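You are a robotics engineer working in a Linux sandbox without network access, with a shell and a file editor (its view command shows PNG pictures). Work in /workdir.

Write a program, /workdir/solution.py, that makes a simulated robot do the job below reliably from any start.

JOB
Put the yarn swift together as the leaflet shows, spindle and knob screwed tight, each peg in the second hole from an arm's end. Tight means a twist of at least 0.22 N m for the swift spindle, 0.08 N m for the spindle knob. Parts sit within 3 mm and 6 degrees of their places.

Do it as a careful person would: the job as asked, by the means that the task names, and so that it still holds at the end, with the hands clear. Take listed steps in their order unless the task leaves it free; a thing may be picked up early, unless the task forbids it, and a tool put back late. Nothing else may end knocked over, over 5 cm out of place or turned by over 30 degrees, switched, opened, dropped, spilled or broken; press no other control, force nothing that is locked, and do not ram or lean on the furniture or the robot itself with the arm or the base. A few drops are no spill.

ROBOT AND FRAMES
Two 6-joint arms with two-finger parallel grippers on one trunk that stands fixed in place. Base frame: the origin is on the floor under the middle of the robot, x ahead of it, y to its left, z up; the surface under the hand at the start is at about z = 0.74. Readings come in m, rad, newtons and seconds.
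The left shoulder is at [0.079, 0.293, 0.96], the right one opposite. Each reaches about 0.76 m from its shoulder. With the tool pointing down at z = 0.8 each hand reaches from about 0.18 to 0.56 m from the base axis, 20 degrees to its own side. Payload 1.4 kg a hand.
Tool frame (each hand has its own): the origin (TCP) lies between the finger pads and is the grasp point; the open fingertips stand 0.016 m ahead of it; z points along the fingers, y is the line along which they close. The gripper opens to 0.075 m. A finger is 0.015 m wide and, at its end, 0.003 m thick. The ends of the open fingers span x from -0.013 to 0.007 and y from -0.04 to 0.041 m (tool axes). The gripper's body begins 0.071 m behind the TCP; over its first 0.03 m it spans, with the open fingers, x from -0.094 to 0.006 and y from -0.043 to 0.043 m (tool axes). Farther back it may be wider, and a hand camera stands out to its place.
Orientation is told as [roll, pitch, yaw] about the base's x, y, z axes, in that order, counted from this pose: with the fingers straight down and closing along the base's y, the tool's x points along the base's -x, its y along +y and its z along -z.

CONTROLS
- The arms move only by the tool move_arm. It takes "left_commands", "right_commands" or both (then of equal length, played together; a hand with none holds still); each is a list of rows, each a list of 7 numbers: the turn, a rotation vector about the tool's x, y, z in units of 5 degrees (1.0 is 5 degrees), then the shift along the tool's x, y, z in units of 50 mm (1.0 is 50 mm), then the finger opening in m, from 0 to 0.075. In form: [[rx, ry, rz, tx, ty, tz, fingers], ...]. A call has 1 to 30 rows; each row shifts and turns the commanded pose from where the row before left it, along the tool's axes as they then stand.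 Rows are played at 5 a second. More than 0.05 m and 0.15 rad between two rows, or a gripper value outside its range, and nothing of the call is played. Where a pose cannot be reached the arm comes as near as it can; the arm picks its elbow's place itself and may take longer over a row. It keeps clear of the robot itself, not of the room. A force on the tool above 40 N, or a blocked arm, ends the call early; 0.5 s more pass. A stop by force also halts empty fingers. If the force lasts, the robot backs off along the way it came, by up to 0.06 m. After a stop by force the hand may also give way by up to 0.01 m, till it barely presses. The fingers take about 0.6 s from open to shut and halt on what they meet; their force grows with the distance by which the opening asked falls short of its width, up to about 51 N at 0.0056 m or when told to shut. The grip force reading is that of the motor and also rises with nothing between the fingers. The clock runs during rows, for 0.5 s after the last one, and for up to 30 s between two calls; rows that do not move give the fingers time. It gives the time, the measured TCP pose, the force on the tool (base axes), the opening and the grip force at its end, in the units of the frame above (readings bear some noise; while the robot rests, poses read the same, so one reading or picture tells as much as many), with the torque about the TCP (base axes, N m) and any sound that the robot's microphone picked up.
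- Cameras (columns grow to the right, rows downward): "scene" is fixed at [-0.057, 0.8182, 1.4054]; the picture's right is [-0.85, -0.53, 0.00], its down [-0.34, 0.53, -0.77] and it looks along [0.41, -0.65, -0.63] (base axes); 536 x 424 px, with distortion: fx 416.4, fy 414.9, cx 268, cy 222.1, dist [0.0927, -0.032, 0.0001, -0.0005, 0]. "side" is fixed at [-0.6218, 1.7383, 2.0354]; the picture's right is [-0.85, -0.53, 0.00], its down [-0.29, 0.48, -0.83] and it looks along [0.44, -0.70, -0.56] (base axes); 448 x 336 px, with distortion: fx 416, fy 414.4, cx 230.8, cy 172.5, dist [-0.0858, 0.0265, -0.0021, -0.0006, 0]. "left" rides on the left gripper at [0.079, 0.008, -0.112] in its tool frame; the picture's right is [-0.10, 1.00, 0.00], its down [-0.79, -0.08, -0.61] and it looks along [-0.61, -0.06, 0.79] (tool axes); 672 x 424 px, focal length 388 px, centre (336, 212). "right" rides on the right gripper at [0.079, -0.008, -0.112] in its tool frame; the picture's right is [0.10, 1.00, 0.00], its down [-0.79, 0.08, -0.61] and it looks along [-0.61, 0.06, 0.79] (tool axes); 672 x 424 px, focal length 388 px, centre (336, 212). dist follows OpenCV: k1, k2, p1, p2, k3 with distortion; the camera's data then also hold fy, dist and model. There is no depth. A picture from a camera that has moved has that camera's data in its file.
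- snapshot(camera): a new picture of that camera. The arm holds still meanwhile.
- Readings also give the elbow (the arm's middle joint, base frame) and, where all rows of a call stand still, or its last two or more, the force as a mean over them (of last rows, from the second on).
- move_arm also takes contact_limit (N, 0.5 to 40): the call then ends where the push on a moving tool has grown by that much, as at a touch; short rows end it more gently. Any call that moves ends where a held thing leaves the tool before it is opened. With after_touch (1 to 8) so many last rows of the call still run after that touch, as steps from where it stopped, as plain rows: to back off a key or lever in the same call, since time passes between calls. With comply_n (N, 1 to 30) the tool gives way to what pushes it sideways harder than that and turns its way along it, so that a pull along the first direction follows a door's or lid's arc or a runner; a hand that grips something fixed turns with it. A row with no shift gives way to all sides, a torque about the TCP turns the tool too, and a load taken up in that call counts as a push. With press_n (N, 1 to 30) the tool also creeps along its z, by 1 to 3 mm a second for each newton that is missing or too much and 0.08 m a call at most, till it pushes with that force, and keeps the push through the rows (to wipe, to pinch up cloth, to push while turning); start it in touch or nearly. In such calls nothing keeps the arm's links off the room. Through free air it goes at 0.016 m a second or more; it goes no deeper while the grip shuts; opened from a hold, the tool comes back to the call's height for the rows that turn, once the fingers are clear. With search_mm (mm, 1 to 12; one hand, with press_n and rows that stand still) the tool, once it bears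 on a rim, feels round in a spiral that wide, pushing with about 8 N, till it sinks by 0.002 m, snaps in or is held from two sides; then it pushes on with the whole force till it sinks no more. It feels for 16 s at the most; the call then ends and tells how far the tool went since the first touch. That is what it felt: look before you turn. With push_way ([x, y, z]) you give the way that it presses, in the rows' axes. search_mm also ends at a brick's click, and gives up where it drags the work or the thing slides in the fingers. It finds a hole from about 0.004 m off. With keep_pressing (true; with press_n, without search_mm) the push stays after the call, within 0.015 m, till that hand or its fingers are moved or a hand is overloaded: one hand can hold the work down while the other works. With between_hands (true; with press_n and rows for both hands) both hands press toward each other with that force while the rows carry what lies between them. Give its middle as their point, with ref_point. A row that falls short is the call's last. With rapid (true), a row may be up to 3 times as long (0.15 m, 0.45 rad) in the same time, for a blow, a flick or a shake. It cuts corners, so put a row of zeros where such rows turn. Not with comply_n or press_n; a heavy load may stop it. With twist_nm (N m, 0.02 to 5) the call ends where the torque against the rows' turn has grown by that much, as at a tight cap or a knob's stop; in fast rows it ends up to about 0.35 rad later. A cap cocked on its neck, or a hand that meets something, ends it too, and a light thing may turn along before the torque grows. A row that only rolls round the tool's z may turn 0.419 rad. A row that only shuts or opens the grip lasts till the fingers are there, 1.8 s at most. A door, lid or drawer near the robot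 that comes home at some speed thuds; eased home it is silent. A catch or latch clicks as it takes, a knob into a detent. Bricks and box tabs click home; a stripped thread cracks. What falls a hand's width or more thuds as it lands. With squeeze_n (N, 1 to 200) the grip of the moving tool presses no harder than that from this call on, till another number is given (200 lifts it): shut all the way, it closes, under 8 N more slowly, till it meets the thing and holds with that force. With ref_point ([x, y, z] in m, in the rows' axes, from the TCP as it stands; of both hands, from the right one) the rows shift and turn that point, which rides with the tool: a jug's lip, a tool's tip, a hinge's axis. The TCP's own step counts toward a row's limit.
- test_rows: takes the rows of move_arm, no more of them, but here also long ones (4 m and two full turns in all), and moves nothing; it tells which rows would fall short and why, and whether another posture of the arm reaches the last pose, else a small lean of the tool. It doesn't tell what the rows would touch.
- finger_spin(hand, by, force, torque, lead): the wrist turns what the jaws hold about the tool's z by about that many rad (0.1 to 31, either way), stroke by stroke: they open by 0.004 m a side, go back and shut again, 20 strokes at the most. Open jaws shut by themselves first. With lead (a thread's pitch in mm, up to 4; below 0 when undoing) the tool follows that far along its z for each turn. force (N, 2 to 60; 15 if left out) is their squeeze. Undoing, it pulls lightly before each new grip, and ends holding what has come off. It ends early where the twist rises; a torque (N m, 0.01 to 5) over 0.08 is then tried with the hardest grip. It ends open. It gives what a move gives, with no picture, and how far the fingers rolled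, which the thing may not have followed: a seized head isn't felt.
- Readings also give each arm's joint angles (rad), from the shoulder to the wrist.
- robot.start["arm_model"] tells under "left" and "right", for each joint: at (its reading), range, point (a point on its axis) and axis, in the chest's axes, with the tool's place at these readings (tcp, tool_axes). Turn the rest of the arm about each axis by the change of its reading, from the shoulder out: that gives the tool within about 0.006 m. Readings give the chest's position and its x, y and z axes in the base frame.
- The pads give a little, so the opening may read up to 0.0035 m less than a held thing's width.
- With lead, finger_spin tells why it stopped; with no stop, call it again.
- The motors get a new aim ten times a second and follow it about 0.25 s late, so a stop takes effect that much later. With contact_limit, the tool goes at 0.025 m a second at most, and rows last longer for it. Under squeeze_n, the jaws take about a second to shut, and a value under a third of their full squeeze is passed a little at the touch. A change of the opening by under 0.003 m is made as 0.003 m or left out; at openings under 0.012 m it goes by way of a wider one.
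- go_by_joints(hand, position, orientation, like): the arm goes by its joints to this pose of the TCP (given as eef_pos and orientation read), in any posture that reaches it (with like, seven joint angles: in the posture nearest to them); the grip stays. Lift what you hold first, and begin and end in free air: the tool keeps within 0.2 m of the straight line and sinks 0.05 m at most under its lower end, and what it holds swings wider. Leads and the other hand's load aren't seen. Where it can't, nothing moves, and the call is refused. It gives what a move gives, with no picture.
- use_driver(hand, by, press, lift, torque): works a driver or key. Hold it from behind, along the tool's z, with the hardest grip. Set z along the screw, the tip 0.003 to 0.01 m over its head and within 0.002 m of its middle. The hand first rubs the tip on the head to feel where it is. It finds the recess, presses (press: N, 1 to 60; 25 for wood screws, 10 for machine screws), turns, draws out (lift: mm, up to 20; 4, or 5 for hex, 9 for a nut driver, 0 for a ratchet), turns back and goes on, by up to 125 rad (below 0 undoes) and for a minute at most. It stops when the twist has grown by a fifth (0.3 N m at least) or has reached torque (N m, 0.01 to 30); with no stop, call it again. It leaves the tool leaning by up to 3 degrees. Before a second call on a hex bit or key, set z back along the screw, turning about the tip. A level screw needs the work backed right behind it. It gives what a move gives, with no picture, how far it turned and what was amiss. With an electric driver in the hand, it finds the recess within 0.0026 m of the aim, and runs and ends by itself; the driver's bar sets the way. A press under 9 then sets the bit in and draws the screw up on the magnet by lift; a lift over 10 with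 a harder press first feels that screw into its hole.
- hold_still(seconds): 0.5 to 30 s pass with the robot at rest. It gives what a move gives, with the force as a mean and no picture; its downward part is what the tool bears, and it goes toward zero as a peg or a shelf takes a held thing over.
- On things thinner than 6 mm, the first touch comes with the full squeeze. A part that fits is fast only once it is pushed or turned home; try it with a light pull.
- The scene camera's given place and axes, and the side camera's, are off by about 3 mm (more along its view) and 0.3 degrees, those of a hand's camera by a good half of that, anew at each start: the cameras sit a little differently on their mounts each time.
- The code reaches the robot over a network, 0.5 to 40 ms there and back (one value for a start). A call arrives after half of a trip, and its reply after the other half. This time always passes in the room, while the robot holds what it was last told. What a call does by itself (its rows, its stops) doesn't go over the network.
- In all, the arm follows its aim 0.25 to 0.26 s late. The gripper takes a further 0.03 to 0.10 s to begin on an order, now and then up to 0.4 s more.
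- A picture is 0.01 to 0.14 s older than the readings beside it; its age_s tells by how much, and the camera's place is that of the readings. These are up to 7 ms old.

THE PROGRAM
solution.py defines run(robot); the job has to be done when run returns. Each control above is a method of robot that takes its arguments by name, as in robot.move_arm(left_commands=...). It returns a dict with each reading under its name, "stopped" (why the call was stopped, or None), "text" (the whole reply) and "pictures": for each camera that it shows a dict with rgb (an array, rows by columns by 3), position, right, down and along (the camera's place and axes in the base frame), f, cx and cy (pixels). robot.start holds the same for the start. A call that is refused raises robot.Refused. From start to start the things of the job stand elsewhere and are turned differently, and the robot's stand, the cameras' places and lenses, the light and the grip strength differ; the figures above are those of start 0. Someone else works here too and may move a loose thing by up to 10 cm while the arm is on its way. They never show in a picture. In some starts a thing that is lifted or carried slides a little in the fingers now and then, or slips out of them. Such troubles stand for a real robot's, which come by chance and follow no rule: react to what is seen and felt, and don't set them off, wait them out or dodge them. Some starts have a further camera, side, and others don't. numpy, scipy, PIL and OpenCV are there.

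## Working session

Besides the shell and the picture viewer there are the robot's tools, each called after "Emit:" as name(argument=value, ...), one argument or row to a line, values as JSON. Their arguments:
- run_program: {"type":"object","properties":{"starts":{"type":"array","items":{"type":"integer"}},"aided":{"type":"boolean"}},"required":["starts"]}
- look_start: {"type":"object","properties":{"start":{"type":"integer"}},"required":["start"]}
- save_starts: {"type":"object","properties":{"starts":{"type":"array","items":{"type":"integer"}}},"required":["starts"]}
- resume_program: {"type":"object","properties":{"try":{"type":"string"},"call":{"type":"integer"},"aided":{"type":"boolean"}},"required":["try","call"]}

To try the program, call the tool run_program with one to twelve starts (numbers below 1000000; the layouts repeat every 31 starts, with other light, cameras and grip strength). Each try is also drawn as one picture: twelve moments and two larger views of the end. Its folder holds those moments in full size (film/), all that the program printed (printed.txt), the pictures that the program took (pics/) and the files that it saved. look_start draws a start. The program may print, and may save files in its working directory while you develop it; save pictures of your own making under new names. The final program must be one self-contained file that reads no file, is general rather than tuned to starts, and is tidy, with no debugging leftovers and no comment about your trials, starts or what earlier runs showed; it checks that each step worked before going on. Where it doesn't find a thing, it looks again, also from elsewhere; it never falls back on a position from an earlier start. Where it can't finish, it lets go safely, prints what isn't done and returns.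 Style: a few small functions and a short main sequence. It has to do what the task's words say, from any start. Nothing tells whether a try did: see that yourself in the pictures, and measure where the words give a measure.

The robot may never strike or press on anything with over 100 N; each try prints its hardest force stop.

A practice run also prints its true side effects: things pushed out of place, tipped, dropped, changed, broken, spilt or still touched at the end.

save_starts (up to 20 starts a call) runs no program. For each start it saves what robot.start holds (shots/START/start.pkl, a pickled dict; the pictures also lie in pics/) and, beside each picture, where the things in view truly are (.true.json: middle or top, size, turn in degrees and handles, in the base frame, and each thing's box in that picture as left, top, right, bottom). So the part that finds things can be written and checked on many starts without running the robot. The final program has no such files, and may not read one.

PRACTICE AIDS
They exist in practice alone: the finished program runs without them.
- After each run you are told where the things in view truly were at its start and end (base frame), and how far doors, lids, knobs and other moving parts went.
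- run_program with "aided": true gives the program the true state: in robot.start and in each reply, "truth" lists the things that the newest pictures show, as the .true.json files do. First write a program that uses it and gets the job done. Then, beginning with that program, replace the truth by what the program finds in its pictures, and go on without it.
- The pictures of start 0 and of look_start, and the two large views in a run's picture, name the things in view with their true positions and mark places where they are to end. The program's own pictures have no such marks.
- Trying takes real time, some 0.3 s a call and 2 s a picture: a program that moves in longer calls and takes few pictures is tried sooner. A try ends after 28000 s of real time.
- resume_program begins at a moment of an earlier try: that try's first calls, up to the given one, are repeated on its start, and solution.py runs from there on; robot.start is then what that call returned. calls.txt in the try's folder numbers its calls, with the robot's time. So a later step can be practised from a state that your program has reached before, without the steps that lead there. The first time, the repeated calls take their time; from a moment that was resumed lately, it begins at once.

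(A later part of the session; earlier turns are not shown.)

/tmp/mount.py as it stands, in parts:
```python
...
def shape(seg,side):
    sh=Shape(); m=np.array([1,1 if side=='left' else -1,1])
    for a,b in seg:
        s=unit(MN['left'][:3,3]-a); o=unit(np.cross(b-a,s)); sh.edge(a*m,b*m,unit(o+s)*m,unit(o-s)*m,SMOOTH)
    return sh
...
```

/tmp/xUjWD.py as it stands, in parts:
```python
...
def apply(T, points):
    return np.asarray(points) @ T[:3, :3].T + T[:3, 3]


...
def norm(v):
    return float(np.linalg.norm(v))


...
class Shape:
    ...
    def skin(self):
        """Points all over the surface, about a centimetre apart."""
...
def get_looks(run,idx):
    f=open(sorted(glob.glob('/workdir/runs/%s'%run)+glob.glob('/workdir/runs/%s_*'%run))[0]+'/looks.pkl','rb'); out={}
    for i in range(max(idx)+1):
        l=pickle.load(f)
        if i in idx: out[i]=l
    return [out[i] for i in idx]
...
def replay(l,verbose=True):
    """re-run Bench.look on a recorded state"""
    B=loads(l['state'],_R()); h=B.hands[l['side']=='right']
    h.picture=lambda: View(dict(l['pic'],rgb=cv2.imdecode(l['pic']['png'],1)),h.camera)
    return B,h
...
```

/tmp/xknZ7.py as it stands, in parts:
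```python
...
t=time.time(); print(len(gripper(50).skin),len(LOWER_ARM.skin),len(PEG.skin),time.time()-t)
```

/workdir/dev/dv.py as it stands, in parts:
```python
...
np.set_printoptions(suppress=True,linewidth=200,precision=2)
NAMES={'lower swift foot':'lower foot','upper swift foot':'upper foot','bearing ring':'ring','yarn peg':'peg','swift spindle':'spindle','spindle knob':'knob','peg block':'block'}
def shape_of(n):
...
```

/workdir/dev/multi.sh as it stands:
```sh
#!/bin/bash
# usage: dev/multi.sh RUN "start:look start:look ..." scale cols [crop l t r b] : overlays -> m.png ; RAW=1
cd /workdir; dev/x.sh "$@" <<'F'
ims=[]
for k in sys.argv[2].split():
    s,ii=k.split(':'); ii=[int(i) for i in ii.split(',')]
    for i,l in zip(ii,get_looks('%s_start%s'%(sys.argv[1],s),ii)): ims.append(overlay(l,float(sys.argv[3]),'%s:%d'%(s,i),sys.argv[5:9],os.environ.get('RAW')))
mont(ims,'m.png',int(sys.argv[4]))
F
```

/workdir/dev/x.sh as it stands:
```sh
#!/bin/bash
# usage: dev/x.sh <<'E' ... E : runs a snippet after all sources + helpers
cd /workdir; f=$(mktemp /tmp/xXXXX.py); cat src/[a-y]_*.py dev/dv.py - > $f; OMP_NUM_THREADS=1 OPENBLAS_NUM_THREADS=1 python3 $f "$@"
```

View /workdir/m.png

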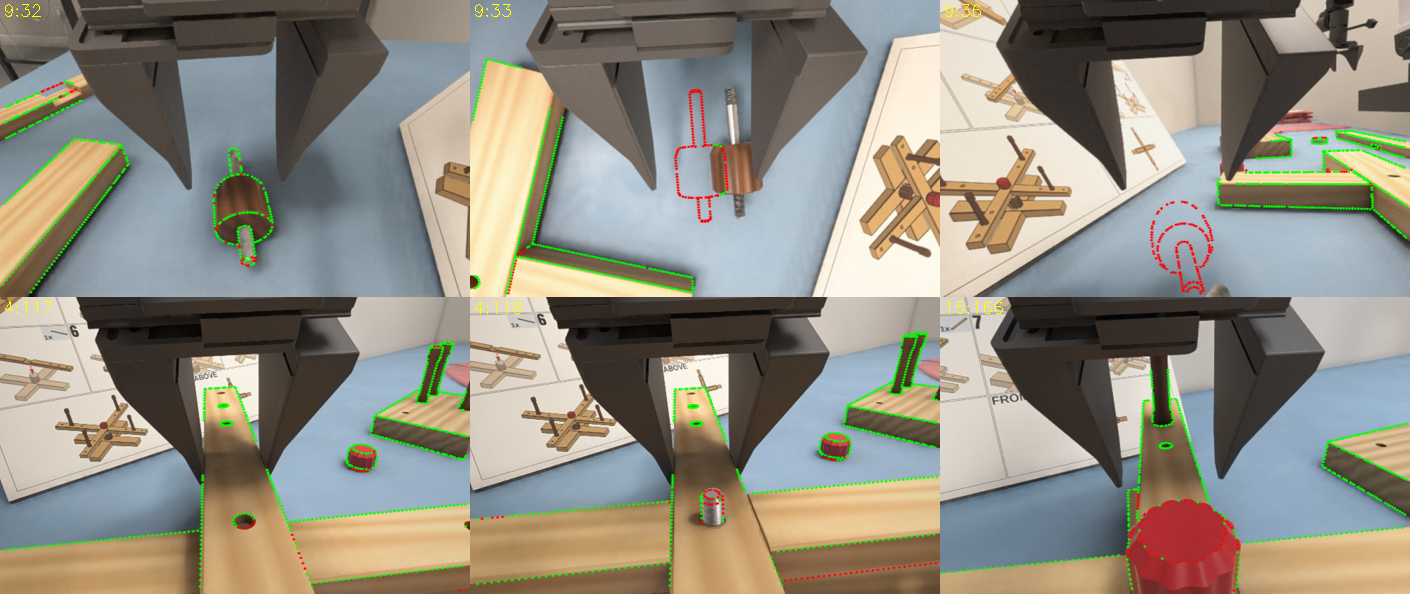

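```bash
cd /workdir; dev/x.sh <<'E'
for s,r in ((9,range(28,40)),(12,range(36,42)),(1,range(37,45)),(6,range(30,38)),(14,range(23,29))):
    print(s,[(i,)+next(((*t['centre'][:2],t['yaw']) for t in l['truth'] if t['name']=='swift spindle'),()) for i,l in zip(r,get_looks('023_start%d'%s,list(r)))])
for s,r in ((14,[120,121,122,123]),):
  for l in get_looks('023_start%d'%s,r):
    B,h=replay(l); pts=apply(h.arm.read,h.shape.skin)
    d=np.linalg.norm(np.maximum(np.maximum([-0.09,-0.432,0.8]-pts,pts-[0.164,0.432,0.85]),0),axis=1); print(d.min().round(4),h.shape.skin[d.argmin()].round(3)*1000,(h.arm.read[:3,3]-h.p)*1000)
E
grep -B1 -A1 'out of reach' runs/023_start0/log.txt | cut -c1-250 | sed 's/F \[.*g 0/g 0/' | head -5; dev/multi.sh 023 "12:2,3,6,8 9:4,7" 0.7 3
```

```text
9 [(28, 0.471, 0.131, 28.0), (29, 0.471, 0.131, 28.0), (30, 0.468, 0.133, -10.0), (31, 0.488, 0.407, 24.0), (32, 0.498, 0.412, 19.0), (33, 0.517, 0.418, 18.0), (34, 0.517, 0.418, 18.0), (35, 0.517, 0.418, 18.0), (36, 0.504, 0.502, -17.0), (37, 0.504, 0.502, -17.0), (38, 0.504, 0.502, -17.0), (39, 0.504, 0.502, -17.0)]
12 [(36, 0.524, 0.071, -164.0), (37, 0.524, 0.071, -164.0), (38, 0.524, 0.071, -164.0), (39, 0.524, 0.071, -164.0), (40, 0.524, 0.071, -164.0), (41, 0.524, 0.071, -164.0)]
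1 [(37, 0.556, 0.043, 18.0), (38, 0.556, 0.043, 18.0), (39, 0.555, 0.044, -52.0), (40, 0.498, 0.314, 4.0), (41, 0.499, 0.315, -6.0), (42, 0.499, 0.315, -6.0), (43, 0.499, 0.315, -6.0), (44, 0.498, 0.312, -4.0)]
6 [(30, 0.495, -0.076, -12.0), (31, 0.495, -0.076, -12.0), (32, 0.499, -0.079, 76.0), (33, 0.39, -0.238, -165.0), (34, 0.392, -0.24, -163.0), (35, 0.392, -0.24, -163.0), (36, 0.392, -0.24, -163.0), (37, 0.39, -0.24, -166.0)]
14 [(23, 0.525, -0.122, -61.0), (24, 0.525, -0.122, -61.0), (25, 0.524, -0.121, 9.0), (26, 0.437, 0.257, -137.0), (27, 0.441, 0.258, -137.0), (28, 0.441, 0.259, -138.0)]
0.0056 [  8. -30. -15.] [-11.22 -44.69  18.89]
0.0059 [  8. -30. -15.] [-11.19 -45.02  17.68]
0.0144 [  7. -24.  16.] [-10.76 -43.95  17.52]
0.0079 [  8. -26.   1.] [-10.55 -44.57  17.3 ]
 look 76 left Uarm
   #250 374.8s l 1r  [0.2263, -0.1813, 0.7768] g 0.0517 0 left hand out of reach, approached as far as the arm can: row 1 (row 1: the arm would meet the robot's body; short by 0.008 m and 0.017 rad)
   #251 375.5s l 1r  [0.2263, -0.1812, 0.7767] g 0.0517 0 left hand out of reach, approached as far as the arm can: row 1 (row 1: the arm would meet the robot's body; short by 0.008 m and 0.017 rad)
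   #252 376.3s l 1r  [0.2261, -0.1799, 0.7773] g 0.0310 51 
```

View /workdir/m.png

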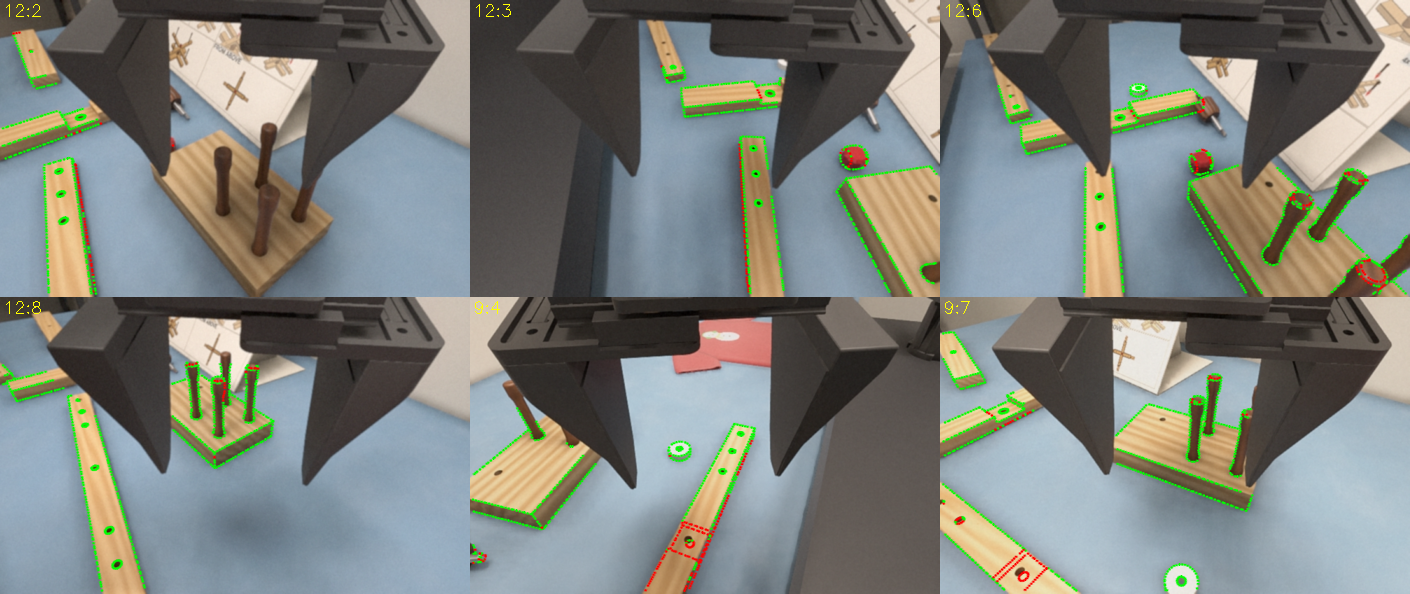

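```bash
cd /workdir; wc -l src/*; cat src/a_geom.py src/b_shapes.py src/c_belief.py src/d_kin.py
```

```text
   93 src/a_geom.py
  160 src/b_shapes.py
  107 src/c_belief.py
   60 src/d_kin.py
  203 src/e_vision.py
  152 src/f_hand.py
  210 src/g_bench.py
  222 src/h_plan.py
  296 src/i_steps.py
  326 src/j_fit.py
   74 src/k_main.py
 1903 total
"""Assembles the yarn swift: feet, spindle, ring, arms, knob and pegs, in the leaflet's order.

The joints read some degrees off, so every grasp and every fit is aimed by the hand's own camera:
models of the parts are fitted to the edges in its picture, and the hand moves by what they show.
"""
import functools
import itertools
from typing import NamedTuple

import cv2
import numpy as np
from scipy.linalg import block_diag, eigh
from scipy.spatial import ConvexHull
from scipy.spatial.transform import Rotation

# ---------------------------------------------------------------- poses

X, Y, Z = np.eye(3)
DOWN = np.diag([-1.0, 1.0, -1.0])
TABLE = 0.74
RANDOM = np.random.default_rng(0)


def unit(v):
    v = np.asarray(v, float)
    return v / np.maximum(np.linalg.norm(v, axis=-1, keepdims=True), 1e-12)


def rot(v):
    return cv2.Rodrigues(np.asarray(v, float))[0]


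def rotvec(R):
    return Rotation.from_matrix(R[:3, :3]).as_rotvec()


def pose(p=(0, 0, 0), R=np.eye(3)):
    T = np.eye(4)
    T[:3, :3], T[:3, 3] = R, p
    return T


def inv(T):
    return pose(-T[:3, :3].T @ T[:3, 3], T[:3, :3].T)


def apply(T, points):
    return np.asarray(points) @ T[:3, :3].T + T[:3, 3]


def spread_out(poses, points):
    """The points at each of the poses."""
    return points @ np.swapaxes(poses[:, :3, :3], 1, 2) + poses[:, None, :3, 3]


def moved(T, shift=(0, 0, 0), turn=(0, 0, 0), about=None):
    """T turned about a point (its own origin unless given) and shifted, both in base axes."""
    about = T[:3, 3] if about is None else about
    R = rot(turn)
    return pose(about + R @ (T[:3, 3] - about) + shift, R @ T[:3, :3])


def raised(T, height):
    return pose(T[:3, 3] + Z * height, T[:3, :3])


def gap(A, B):
    """The shift and turn that take pose A to pose B."""
    return np.r_[B[:3, 3] - A[:3, 3], rotvec(B[:3, :3] @ A[:3, :3].T)]


def between(A, B, share):
    d = gap(A, B) * share
    return moved(A, d[:3], d[3:])


def heading(v):
    return np.arctan2(v[1], v[0])


def wrap(angle, period=2 * np.pi):
    return (angle + period / 2) % period - period / 2


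def swing(a, b):
    """The shortest turn that takes direction a to direction b."""
    axis = np.cross(a, b)
    return unit(axis) * np.arctan2(np.linalg.norm(axis), np.dot(a, b))


def norm(v):
    return float(np.linalg.norm(v))


# ---------------------------------------------------------------- shapes of the parts

SMOOTH, SHARP, HOLE = range(3)


class Shape:
    """Sampled edges for fitting to pictures, and convex pieces for hiding and for clearance."""

    def __init__(self, margin=0.0007):
        self.edges = np.zeros((0, 16))
        self.hulls = []
        self.radius, self.margin = 0.0, margin

    def edge(self, a, b, face1, face2, kind, rounding=0.0, roughness=0.0):
        a, b = np.asarray(a, float), np.asarray(b, float)
        count = int(norm(b - a) / 0.00201) + 1
        points = a + np.outer((np.arange(count) + 0.5) / count, b - a)
        rest = np.r_[unit(b - a), face1, face2, kind, norm(b - a) / count, rounding, roughness]
        self.edges = np.vstack([self.edges, np.c_[points, np.tile(rest, (count, 1))]])

    def hull(self, corners):
        corners = np.asarray(corners, float)
        planes = np.unique(ConvexHull(corners).equations.round(5), axis=0)
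        self.hulls.append((planes, corners))
        self.radius = max(self.radius, np.linalg.norm(corners, axis=1).max())
        return self

    def skin(self):
        """Points all over the surface, about a centimetre apart."""
        points = []
        for _, corners in self.hulls:
            for face in corners[ConvexHull(corners).simplices]:
                n = int(np.ptp(face, axis=0).max() / 0.008) + 1
                points += [np.array([i, j, n - i - j]) @ face / n for i in range(n + 1) for j in range(n + 1 - i)]
        points = np.array(points)[np.unique(np.round(np.divide(points, 0.011)), axis=0, return_index=True)[1]]
        return np.vstack([points] + [corners for _, corners in self.hulls])

    def contains(self, points):
        return any((points @ planes[:, :3].T + planes[:, 3] < 0).all(1).any() for planes, _ in self.hulls)

    def box(self, low, high):
        return self.hull(list(itertools.product(*zip(low, high))))

    def prism(self, outline, half):
        """An outline in x and z, counter-clockwise, drawn out along y. Its long edges and its corners are rounded."""
        corners = np.array([(x, 0, z) for x, z in outline], float)
        faces = unit(np.cross(Y, np.roll(corners, -1, 0) - corners))
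        for i, (a, b) in enumerate(zip(corners, np.roll(corners, -1, 0))):
            rounding = 0.0007 if abs(b[0] - a[0]) > 0.05 else 0.0017 if abs(a[0]) > 0.05 else 0
            for side in (-Y, Y):
                self.edge(a + side * half, b + side * half, faces[i], side, SHARP, rounding)
            self.edge(a - Y * half, a + Y * half, faces[i - 1], faces[i], SHARP)
        return self

    def lathe(self, profile, flutes=0.0, sides=36):
        """A turned body: (radius, z) from its foot to its top. Its wide part may have flutes that deep."""
        profile = np.array([(0, profile[0][1]), *profile, (0, profile[-1][1])], float)
        slopes = unit(np.diff(profile, axis=0)) @ [[0, -1], [1, 0]]
        step = 2 * np.pi / sides

        def turned(v, k):
            return np.array([v[0] * np.cos(k * step), v[0] * np.sin(k * step), v[1]])

        for i in range(1, len(profile) - 1):
            kind = SHARP if slopes[i - 1] @ slopes[i] < 0.8 else SMOOTH
            a, b = profile[i], profile[i + 1]
            rough = flutes / 2 * (a[0] > 0.01)
            for k in range(sides):
                self.edge(turned(a - [rough, 0], k), turned(a - [rough, 0], k + 1), turned(slopes[i - 1], k + 0.5),
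                          turned(slopes[i], k + 0.5), kind, roughness=rough)
                if b[1] > a[1]:
                    self.edge(turned(a, k), turned(b, k), turned(slopes[i], k - 0.5), turned(slopes[i], k + 0.5), SMOOTH,
                              roughness=rough / 2)
            if b[1] > a[1]:
                self.hull([turned(v, k) for v in (a, b) for k in range(0, sides, 3)])
        return self

    def hole(self, x, y, z, radius, up):
        ring = [np.array([x + radius * np.cos(a), y + radius * np.sin(a), z]) for a in np.linspace(0, 2 * np.pi, 17)]
        for a, b in zip(ring, ring[1:]):
            self.edge(a, b, Z * up, unit((a + b) / 2 - [x, y, z]), HOLE)
        return self


def bar(length, width, height, notch_up, floor, pads, holes):
    """A bar with a half-lap notch whose floor is at that z. It stands on pads."""
    l, w, h, n = length / 2, width / 2, height / 2, width / 2 + 0.00035
    low = pads + 0.001 - h
    if notch_up:
        outline = [(-l, low), (l, low), (l, h), (n, h), (n, floor), (-n, floor), (-n, h), (-l, h)]
    else:
        outline = [(-l, low), (-n, low), (-n, floor), (n, floor), (n, low), (l, low), (l, h), (-l, h)]
    shape = Shape().prism(outline, w).box((-l, -w, low), (-n, w, h)).box((n, -w, low), (l, w, h))
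    shape.box((-l, -w, low if notch_up else floor), (l, w, floor if notch_up else h))
    for x, radius in holes:
        shape.hole(x, 0, floor if notch_up and x == 0 else h, radius, 1)
    return shape


ARM_HOLES = [(x, 0.004) for x in (0, -0.18, -0.14, -0.1, 0.1, 0.14, 0.18)]
LOWER_FOOT = bar(0.28, 0.044, 0.024, True, 0.0015, 0.003, [(0, 0.00675)])
UPPER_FOOT = bar(0.28, 0.044, 0.024, False, 0.0015, 0.003, [(0, 0.00435)])
LOWER_ARM = bar(0.4, 0.032, 0.016, True, 0, 0, ARM_HOLES)
UPPER_ARM = bar(0.4, 0.032, 0.016, False, 0, 0, ARM_HOLES)
RING = Shape().lathe([(0.0147, -0.005), (0.0152, 0.005)]).hole(0, 0, 0.005, 0.004, 1)
KNOB = Shape().lathe([(0.011, -0.0115), (0.0155, -0.0063), (0.0155, 0.007), (0.012, 0.0118)], 0.001)
KNOB.hole(0, 0, -0.0115, 0.004, -1)
SPINDLE = Shape().lathe([(0.003, -0.045), (0.0039, -0.044), (0.0039, -0.025), (0.017, -0.025), (0.017, 0.0012),
                         (0.0143, 0.0067), (0.0039, 0.0067), (0.0039, 0.0436), (0.0027, 0.045)], 0.0012)
PEG = Shape().lathe([(0.003, -0.049), (0.00375, -0.048), (0.00375, -0.035), (0.0078, -0.035), (0.0078, -0.0313),
                     (0.006, -0.023), (0.006, 0.025), (0.0078, 0.033), (0.0078, 0.0475), (0.006, 0.049)])
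BLOCK = Shape().prism([(-0.095, -0.014), (0.095, -0.014), (0.095, 0.015), (-0.095, 0.015)], 0.055)
BLOCK.box((-0.095, -0.055, -0.015), (0.095, 0.055, 0.015))
STAND = Shape(0.004).box((-0.09, -0.432, 0.8), (0.164, 0.432, 0.85)).box((-0.09, -0.04, 0.8), (-0.01, 0.04, 1.5))
STAND.box((0.01, 0.25, 0.8), (0.11, 0.35, 1.0)).box((0.01, -0.35, 0.8), (0.11, -0.25, 1.0))
LEAFLET = Shape(0.008)
for share in np.linspace(0, 0.9, 10):
    LEAFLET.hull([(x, y, z) for y in (-0.212, 0.212) for k in (share, share + 0.1)
                  for x, z in ((0.1365 * k, 0.265 * k), (0.1365 * k + 0.01, 0))])
PAGE = np.array([(0.045, -0.21, 0.087), (0, -0.21, 0), (0, 0.21, 0), (0.045, 0.21, 0.087)])
for a, b, out in zip(PAGE, PAGE[1:], (-Y, unit([-0.1365, 0, -0.265]), Y)):
    front = unit([-0.265, 0, 0.1365])
    LEAFLET.edge(a, b, unit(front + out / 20), unit(out / 20 - front), SMOOTH, roughness=0.002)

FINGER = [(x, y, 0.0165) for x in (-0.004, 0.007) for y in (0, 0.002)] + [(0.008, 0.007, -0.015), (-0.022, 0.006, -0.015),
                                                                          (-0.022, 0, -0.015), (0.008, 0, -0.015)]
KNUCKLE = FINGER[4:] + [(x, y, z) for x in (-0.055, 0.009) for y in (0, 0.023) for z in (-0.055, -0.072)]


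@functools.cache
def gripper(millimetres):
    """A hand at this opening, in its tool frame: body, motor, wrist, camera and fingers."""
    shape = Shape(0.002).box((-0.099, -0.043, -0.101), (0.008, 0.043, -0.064))
    shape.box((-0.08, -0.035, -0.27), (-0.008, 0.035, -0.1)).box((-0.01, -0.015, -0.17), (0.066, 0.015, -0.125))
    shape.box((0.064, -0.024, -0.142), (0.107, 0.024, -0.113))
    for side in (-1, 1):
        for piece in (FINGER, KNUCKLE):
            shape.hull((np.array(piece) + Y * millimetres / 2000) * [1, side, 1])
    return shape


FINGER_OUTLINE = [  # mm, in the left hand's tool frame, fully open
    (8.9, -38.3, 9.0, 8.8, -42.8, -15.2), (9.0, -44.0, -19.0, 8.6, -59.6, -54.9), (8.6, -60.1, -57.4, 8.8, -60.0, -62.4),
    (-43.2, -36.3, -44.0, -6.0, -36.0, 9.0), (-2.1, -37.0, 13.6, 4.5, -37.1, 14.0), (7.5, -36.9, 12.0, 7.5, -38.4, 12.3),
    (8.7, 43.6, -14.1, 8.8, 39.6, 8.0), (8.7, 57.3, -47.8, 8.9, 44.8, -18.5), (8.9, 59.1, -71.2, 8.7, 59.2, -56.0),
    (-8.1, 37.6, 13.7, -39.2, 38.5, -28.8), (1.8, 38.5, 18.3, -4.9, 38.3, 17.5), (7.7, 39.4, 12.0, 7.7, 38.0, 12.2),
    (8.5, 25.0, -65.5, 8.8, 7.3, -65.6)]


def finger_outline(sign):
    """The open fingers as the hand's own camera sees them; the right hand is the left one's mirror image."""
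    shape, mirror = Shape(), np.array([1, sign, 1])
    shape.radius = 1.0
    for a, b in np.reshape(FINGER_OUTLINE, (-1, 2, 3)) / 1000:
        sight = unit(np.array([0.079, 0.008, -0.112]) - a)
        out = unit(np.cross(b - a, sight))
        shape.edge(a * mirror, b * mirror, unit(out + sight) * mirror, unit(out - sight) * mirror, SMOOTH)
    return shape

# ---------------------------------------------------------------- where things are believed to be

class Thing:
    """Something with a pose. It stands in the room, or it rides on a carrier: a hand or another part."""

    def __init__(self, name, shape=None, local=np.eye(4), carrier=None):
        self.name, self.shape, self.local, self.carrier = name, shape, local, carrier
        self.slot = None

    @property
    def T(self):
        return self.carrier.T @ self.local if self.carrier else self.local

    @property
    def p(self):
        return self.T[:3, 3]

    @property
    def chain(self):
        """The thing, its carrier, and so on."""
        return [self] + (self.carrier.chain if self.carrier else [])

    def nudge(self, step):
        self.local = moved(self.local, step[:3], step[3:])

    def own_slope(self):
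        return both(self.carrier.T if self.carrier else np.eye(3))


ROOM = Thing("room")


def both(T):
    """T's axes, for a shift and a turn together."""
    return np.kron(np.eye(2), T[:3, :3])


def lever(arm):
    """Carries a small shift and turn over to a point at that arm."""
    return np.block([[np.eye(3), np.cross(arm, np.eye(3))], [np.zeros((3, 3)), np.eye(3)]])


class Belief:
    """One Kalman filter for the errors of the arms, the cameras and the parts."""

    def __init__(self):
        self.P, self.members = np.zeros((0, 0)), []

    def enter(self, thing, spread):
        thing.slot = slice(len(self.P), len(self.P) + len(spread))
        self.P = block_diag(self.P, np.diag(np.square(spread)))
        self.members.append(thing)
        return thing

    def slope(self, thing, other=None):
        """How the thing's pose, as seen from the other, follows the estimated numbers."""
        H = lever(thing.p - thing.carrier.p) @ self.slope(thing.carrier) if thing.carrier else np.zeros((6, len(self.P)))
        if thing.slot:
            H[:, thing.slot] += thing.own_slope()
        return H - lever(thing.p - other.p) @ self.slope(other) if other else H

    def doubt(self, thing, other):
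        G = self.slope(thing, other)
        return G @ self.P @ G.T

    def loosen(self, thing, spread, keep=1.0):
        """Add doubt about the thing's pose on its carrier, keeping that share of what was known."""
        self.P[thing.slot] *= keep
        self.P[:, thing.slot] *= keep
        spread = np.diag(spread) if np.ndim(spread) == 1 else np.asarray(spread)
        self.P[thing.slot, thing.slot] += spread.T @ spread

    def put(self, thing, local, spread, carrier=None):
        thing.local, thing.carrier = local, carrier
        self.loosen(thing, spread, keep=0.0)

    def hand_over(self, thing, carrier):
        """From now on the thing rides on this carrier, or on none."""
        base, F = carrier or ROOM, np.eye(len(self.P))
        F[thing.slot] = both(base.T).T @ self.slope(thing, base)
        self.P = F @ self.P @ F.T
        thing.local, thing.carrier = inv(base.T) @ thing.T, carrier

    def surprise(self, thing, other, T, information):
        """How unlikely it is that the thing is found at T: the square of that many standard deviations."""
        step = gap(thing.T, T)
        return step @ np.linalg.solve(np.eye(6) + information @ self.doubt(thing, other), information @ step)

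    def observe(self, thing, other, T, information):
        """Take in that the thing is at T, as seen from the other."""
        S = self.doubt(thing, other)
        step = S @ np.linalg.solve(np.eye(6) + information @ S, information @ gap(thing.T, T))
        wanted = inv(other.T) @ moved(thing.T, step[:3], step[3:])
        for _ in range(3):
            G = self.slope(thing, other)
            S = G @ self.P @ G.T + 1e-10 * np.eye(6)
            step = self.P @ G.T @ np.linalg.solve(S, gap(thing.T, other.T @ wanted))
            for member in self.members:
                member.nudge(step[member.slot])
        self.P -= self.P @ G.T @ np.linalg.solve(np.eye(6) + information @ S, information) @ G @ self.P
        self.P = (self.P + self.P.T) / 2

    def pin(self, thing, other, local, spread):
        """Take in that the thing has this pose on the other, within a spread along the other's axes."""
        self.observe(thing, other, other.T @ local, both(other.T) @ np.diag(1 / np.square(spread)) @ both(other.T).T)


# ---------------------------------------------------------------- kinematics

LIMITS = np.array([[-2.583, 3.019], [-1.536, 2.059], [0.34, 3.054], [-1.536, 1.536], [0.035, 3.107], [-2.059, 2.059]])
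UPPER, FORE, BEND, WRIST = 0.264, 0.2523, 0.2403, 0.0739
WRIST_TO_TCP = np.array([0.044, 0, 0.1664])
STIFFNESS = np.array([80, 80, 80, 10, 10, 10])


def shoulder(sign):
    return np.array([0.06, 0.3 * sign, 0.96])


def forward(sign, q):
    """The tool's pose and the places of shoulder, elbow and the two wrist joints. sign is 1 for the left arm."""
    out = np.array([np.cos(q[0]), -sign * np.sin(q[0]), 0])

    def leaning(angle):
        return out * np.sin(angle) + Z * np.cos(angle)

    pitch = q[1] + q[2] + q[3]
    joints = shoulder(sign) + np.cumsum([0.02 * out, UPPER * leaning(q[1]), FORE * leaning(q[1] + q[2] - BEND),
                                         WRIST * leaning(pitch)], axis=0)
    ahead = leaning(pitch - np.pi / 2)
    R = np.column_stack([-ahead, np.cross(Z, out), leaning(pitch)])
    R = rot(ahead * sign * (q[4] - np.pi / 2)) @ R @ rot(-Z * sign * q[5])
    return pose(joints[3] + R @ WRIST_TO_TCP, R), joints


def inverse(sign, T):
    """The joint angles for one tool pose or a stack of them; not a number where it is too far."""
    R = T[..., :3, :3]
    x, y, z = np.moveaxis(T[..., :3, 3] - R @ WRIST_TO_TCP - shoulder(sign), -1, 0)
    turn = np.arctan2(y, x)
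    c, s = np.cos(turn), np.sin(turn)
    pitch = np.arctan2(R[..., 0, 2] * c + R[..., 1, 2] * s, R[..., 2, 2]) % (2 * np.pi)
    lean = np.arcsin(np.clip(R[..., 1, 2] * c - R[..., 0, 2] * s, -1, 1))
    ahead = np.stack([-c * np.cos(pitch), -s * np.cos(pitch), np.sin(pitch)], -1)
    roll = np.arctan2((ahead * R[..., 1]).sum(-1), -(ahead * R[..., 0]).sum(-1))
    r, h = np.hypot(x, y) - 0.02 - WRIST * np.sin(pitch), z - WRIST * np.cos(pitch)
    fold = (r * r + h * h - UPPER ** 2 - FORE ** 2) / (2 * UPPER * FORE)
    elbow = np.arccos(np.where(np.abs(fold) > 1, np.nan, fold))
    lift = np.arctan2(r, h) - np.arctan2(FORE * np.sin(elbow), UPPER + FORE * fold)
    return np.stack([-sign * turn, lift, elbow + BEND, pitch - lift - elbow - BEND, np.pi / 2 + sign * lean, -sign * roll], -1)


def sprung(sign, T, wrench):
    """The joints are springs: this is the command under which the tool, held at T, exerts that force and torque."""
    q = inverse(sign, T)
    if np.isnan(q).any():
        return T
    T = forward(sign, q)[0]
    slopes = np.array([gap(T, forward(sign, q + step)[0]) / 1e-5 for step in 1e-5 * np.eye(6)])
    return forward(sign, q + slopes @ wrench / STIFFNESS)[0]


def slack(q):
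    """How far the joints are from their nearest end, in rad."""
    return np.nan_to_num(np.minimum(q - LIMITS[:, 0], LIMITS[:, 1] - q).min(-1), nan=-1.0)
```

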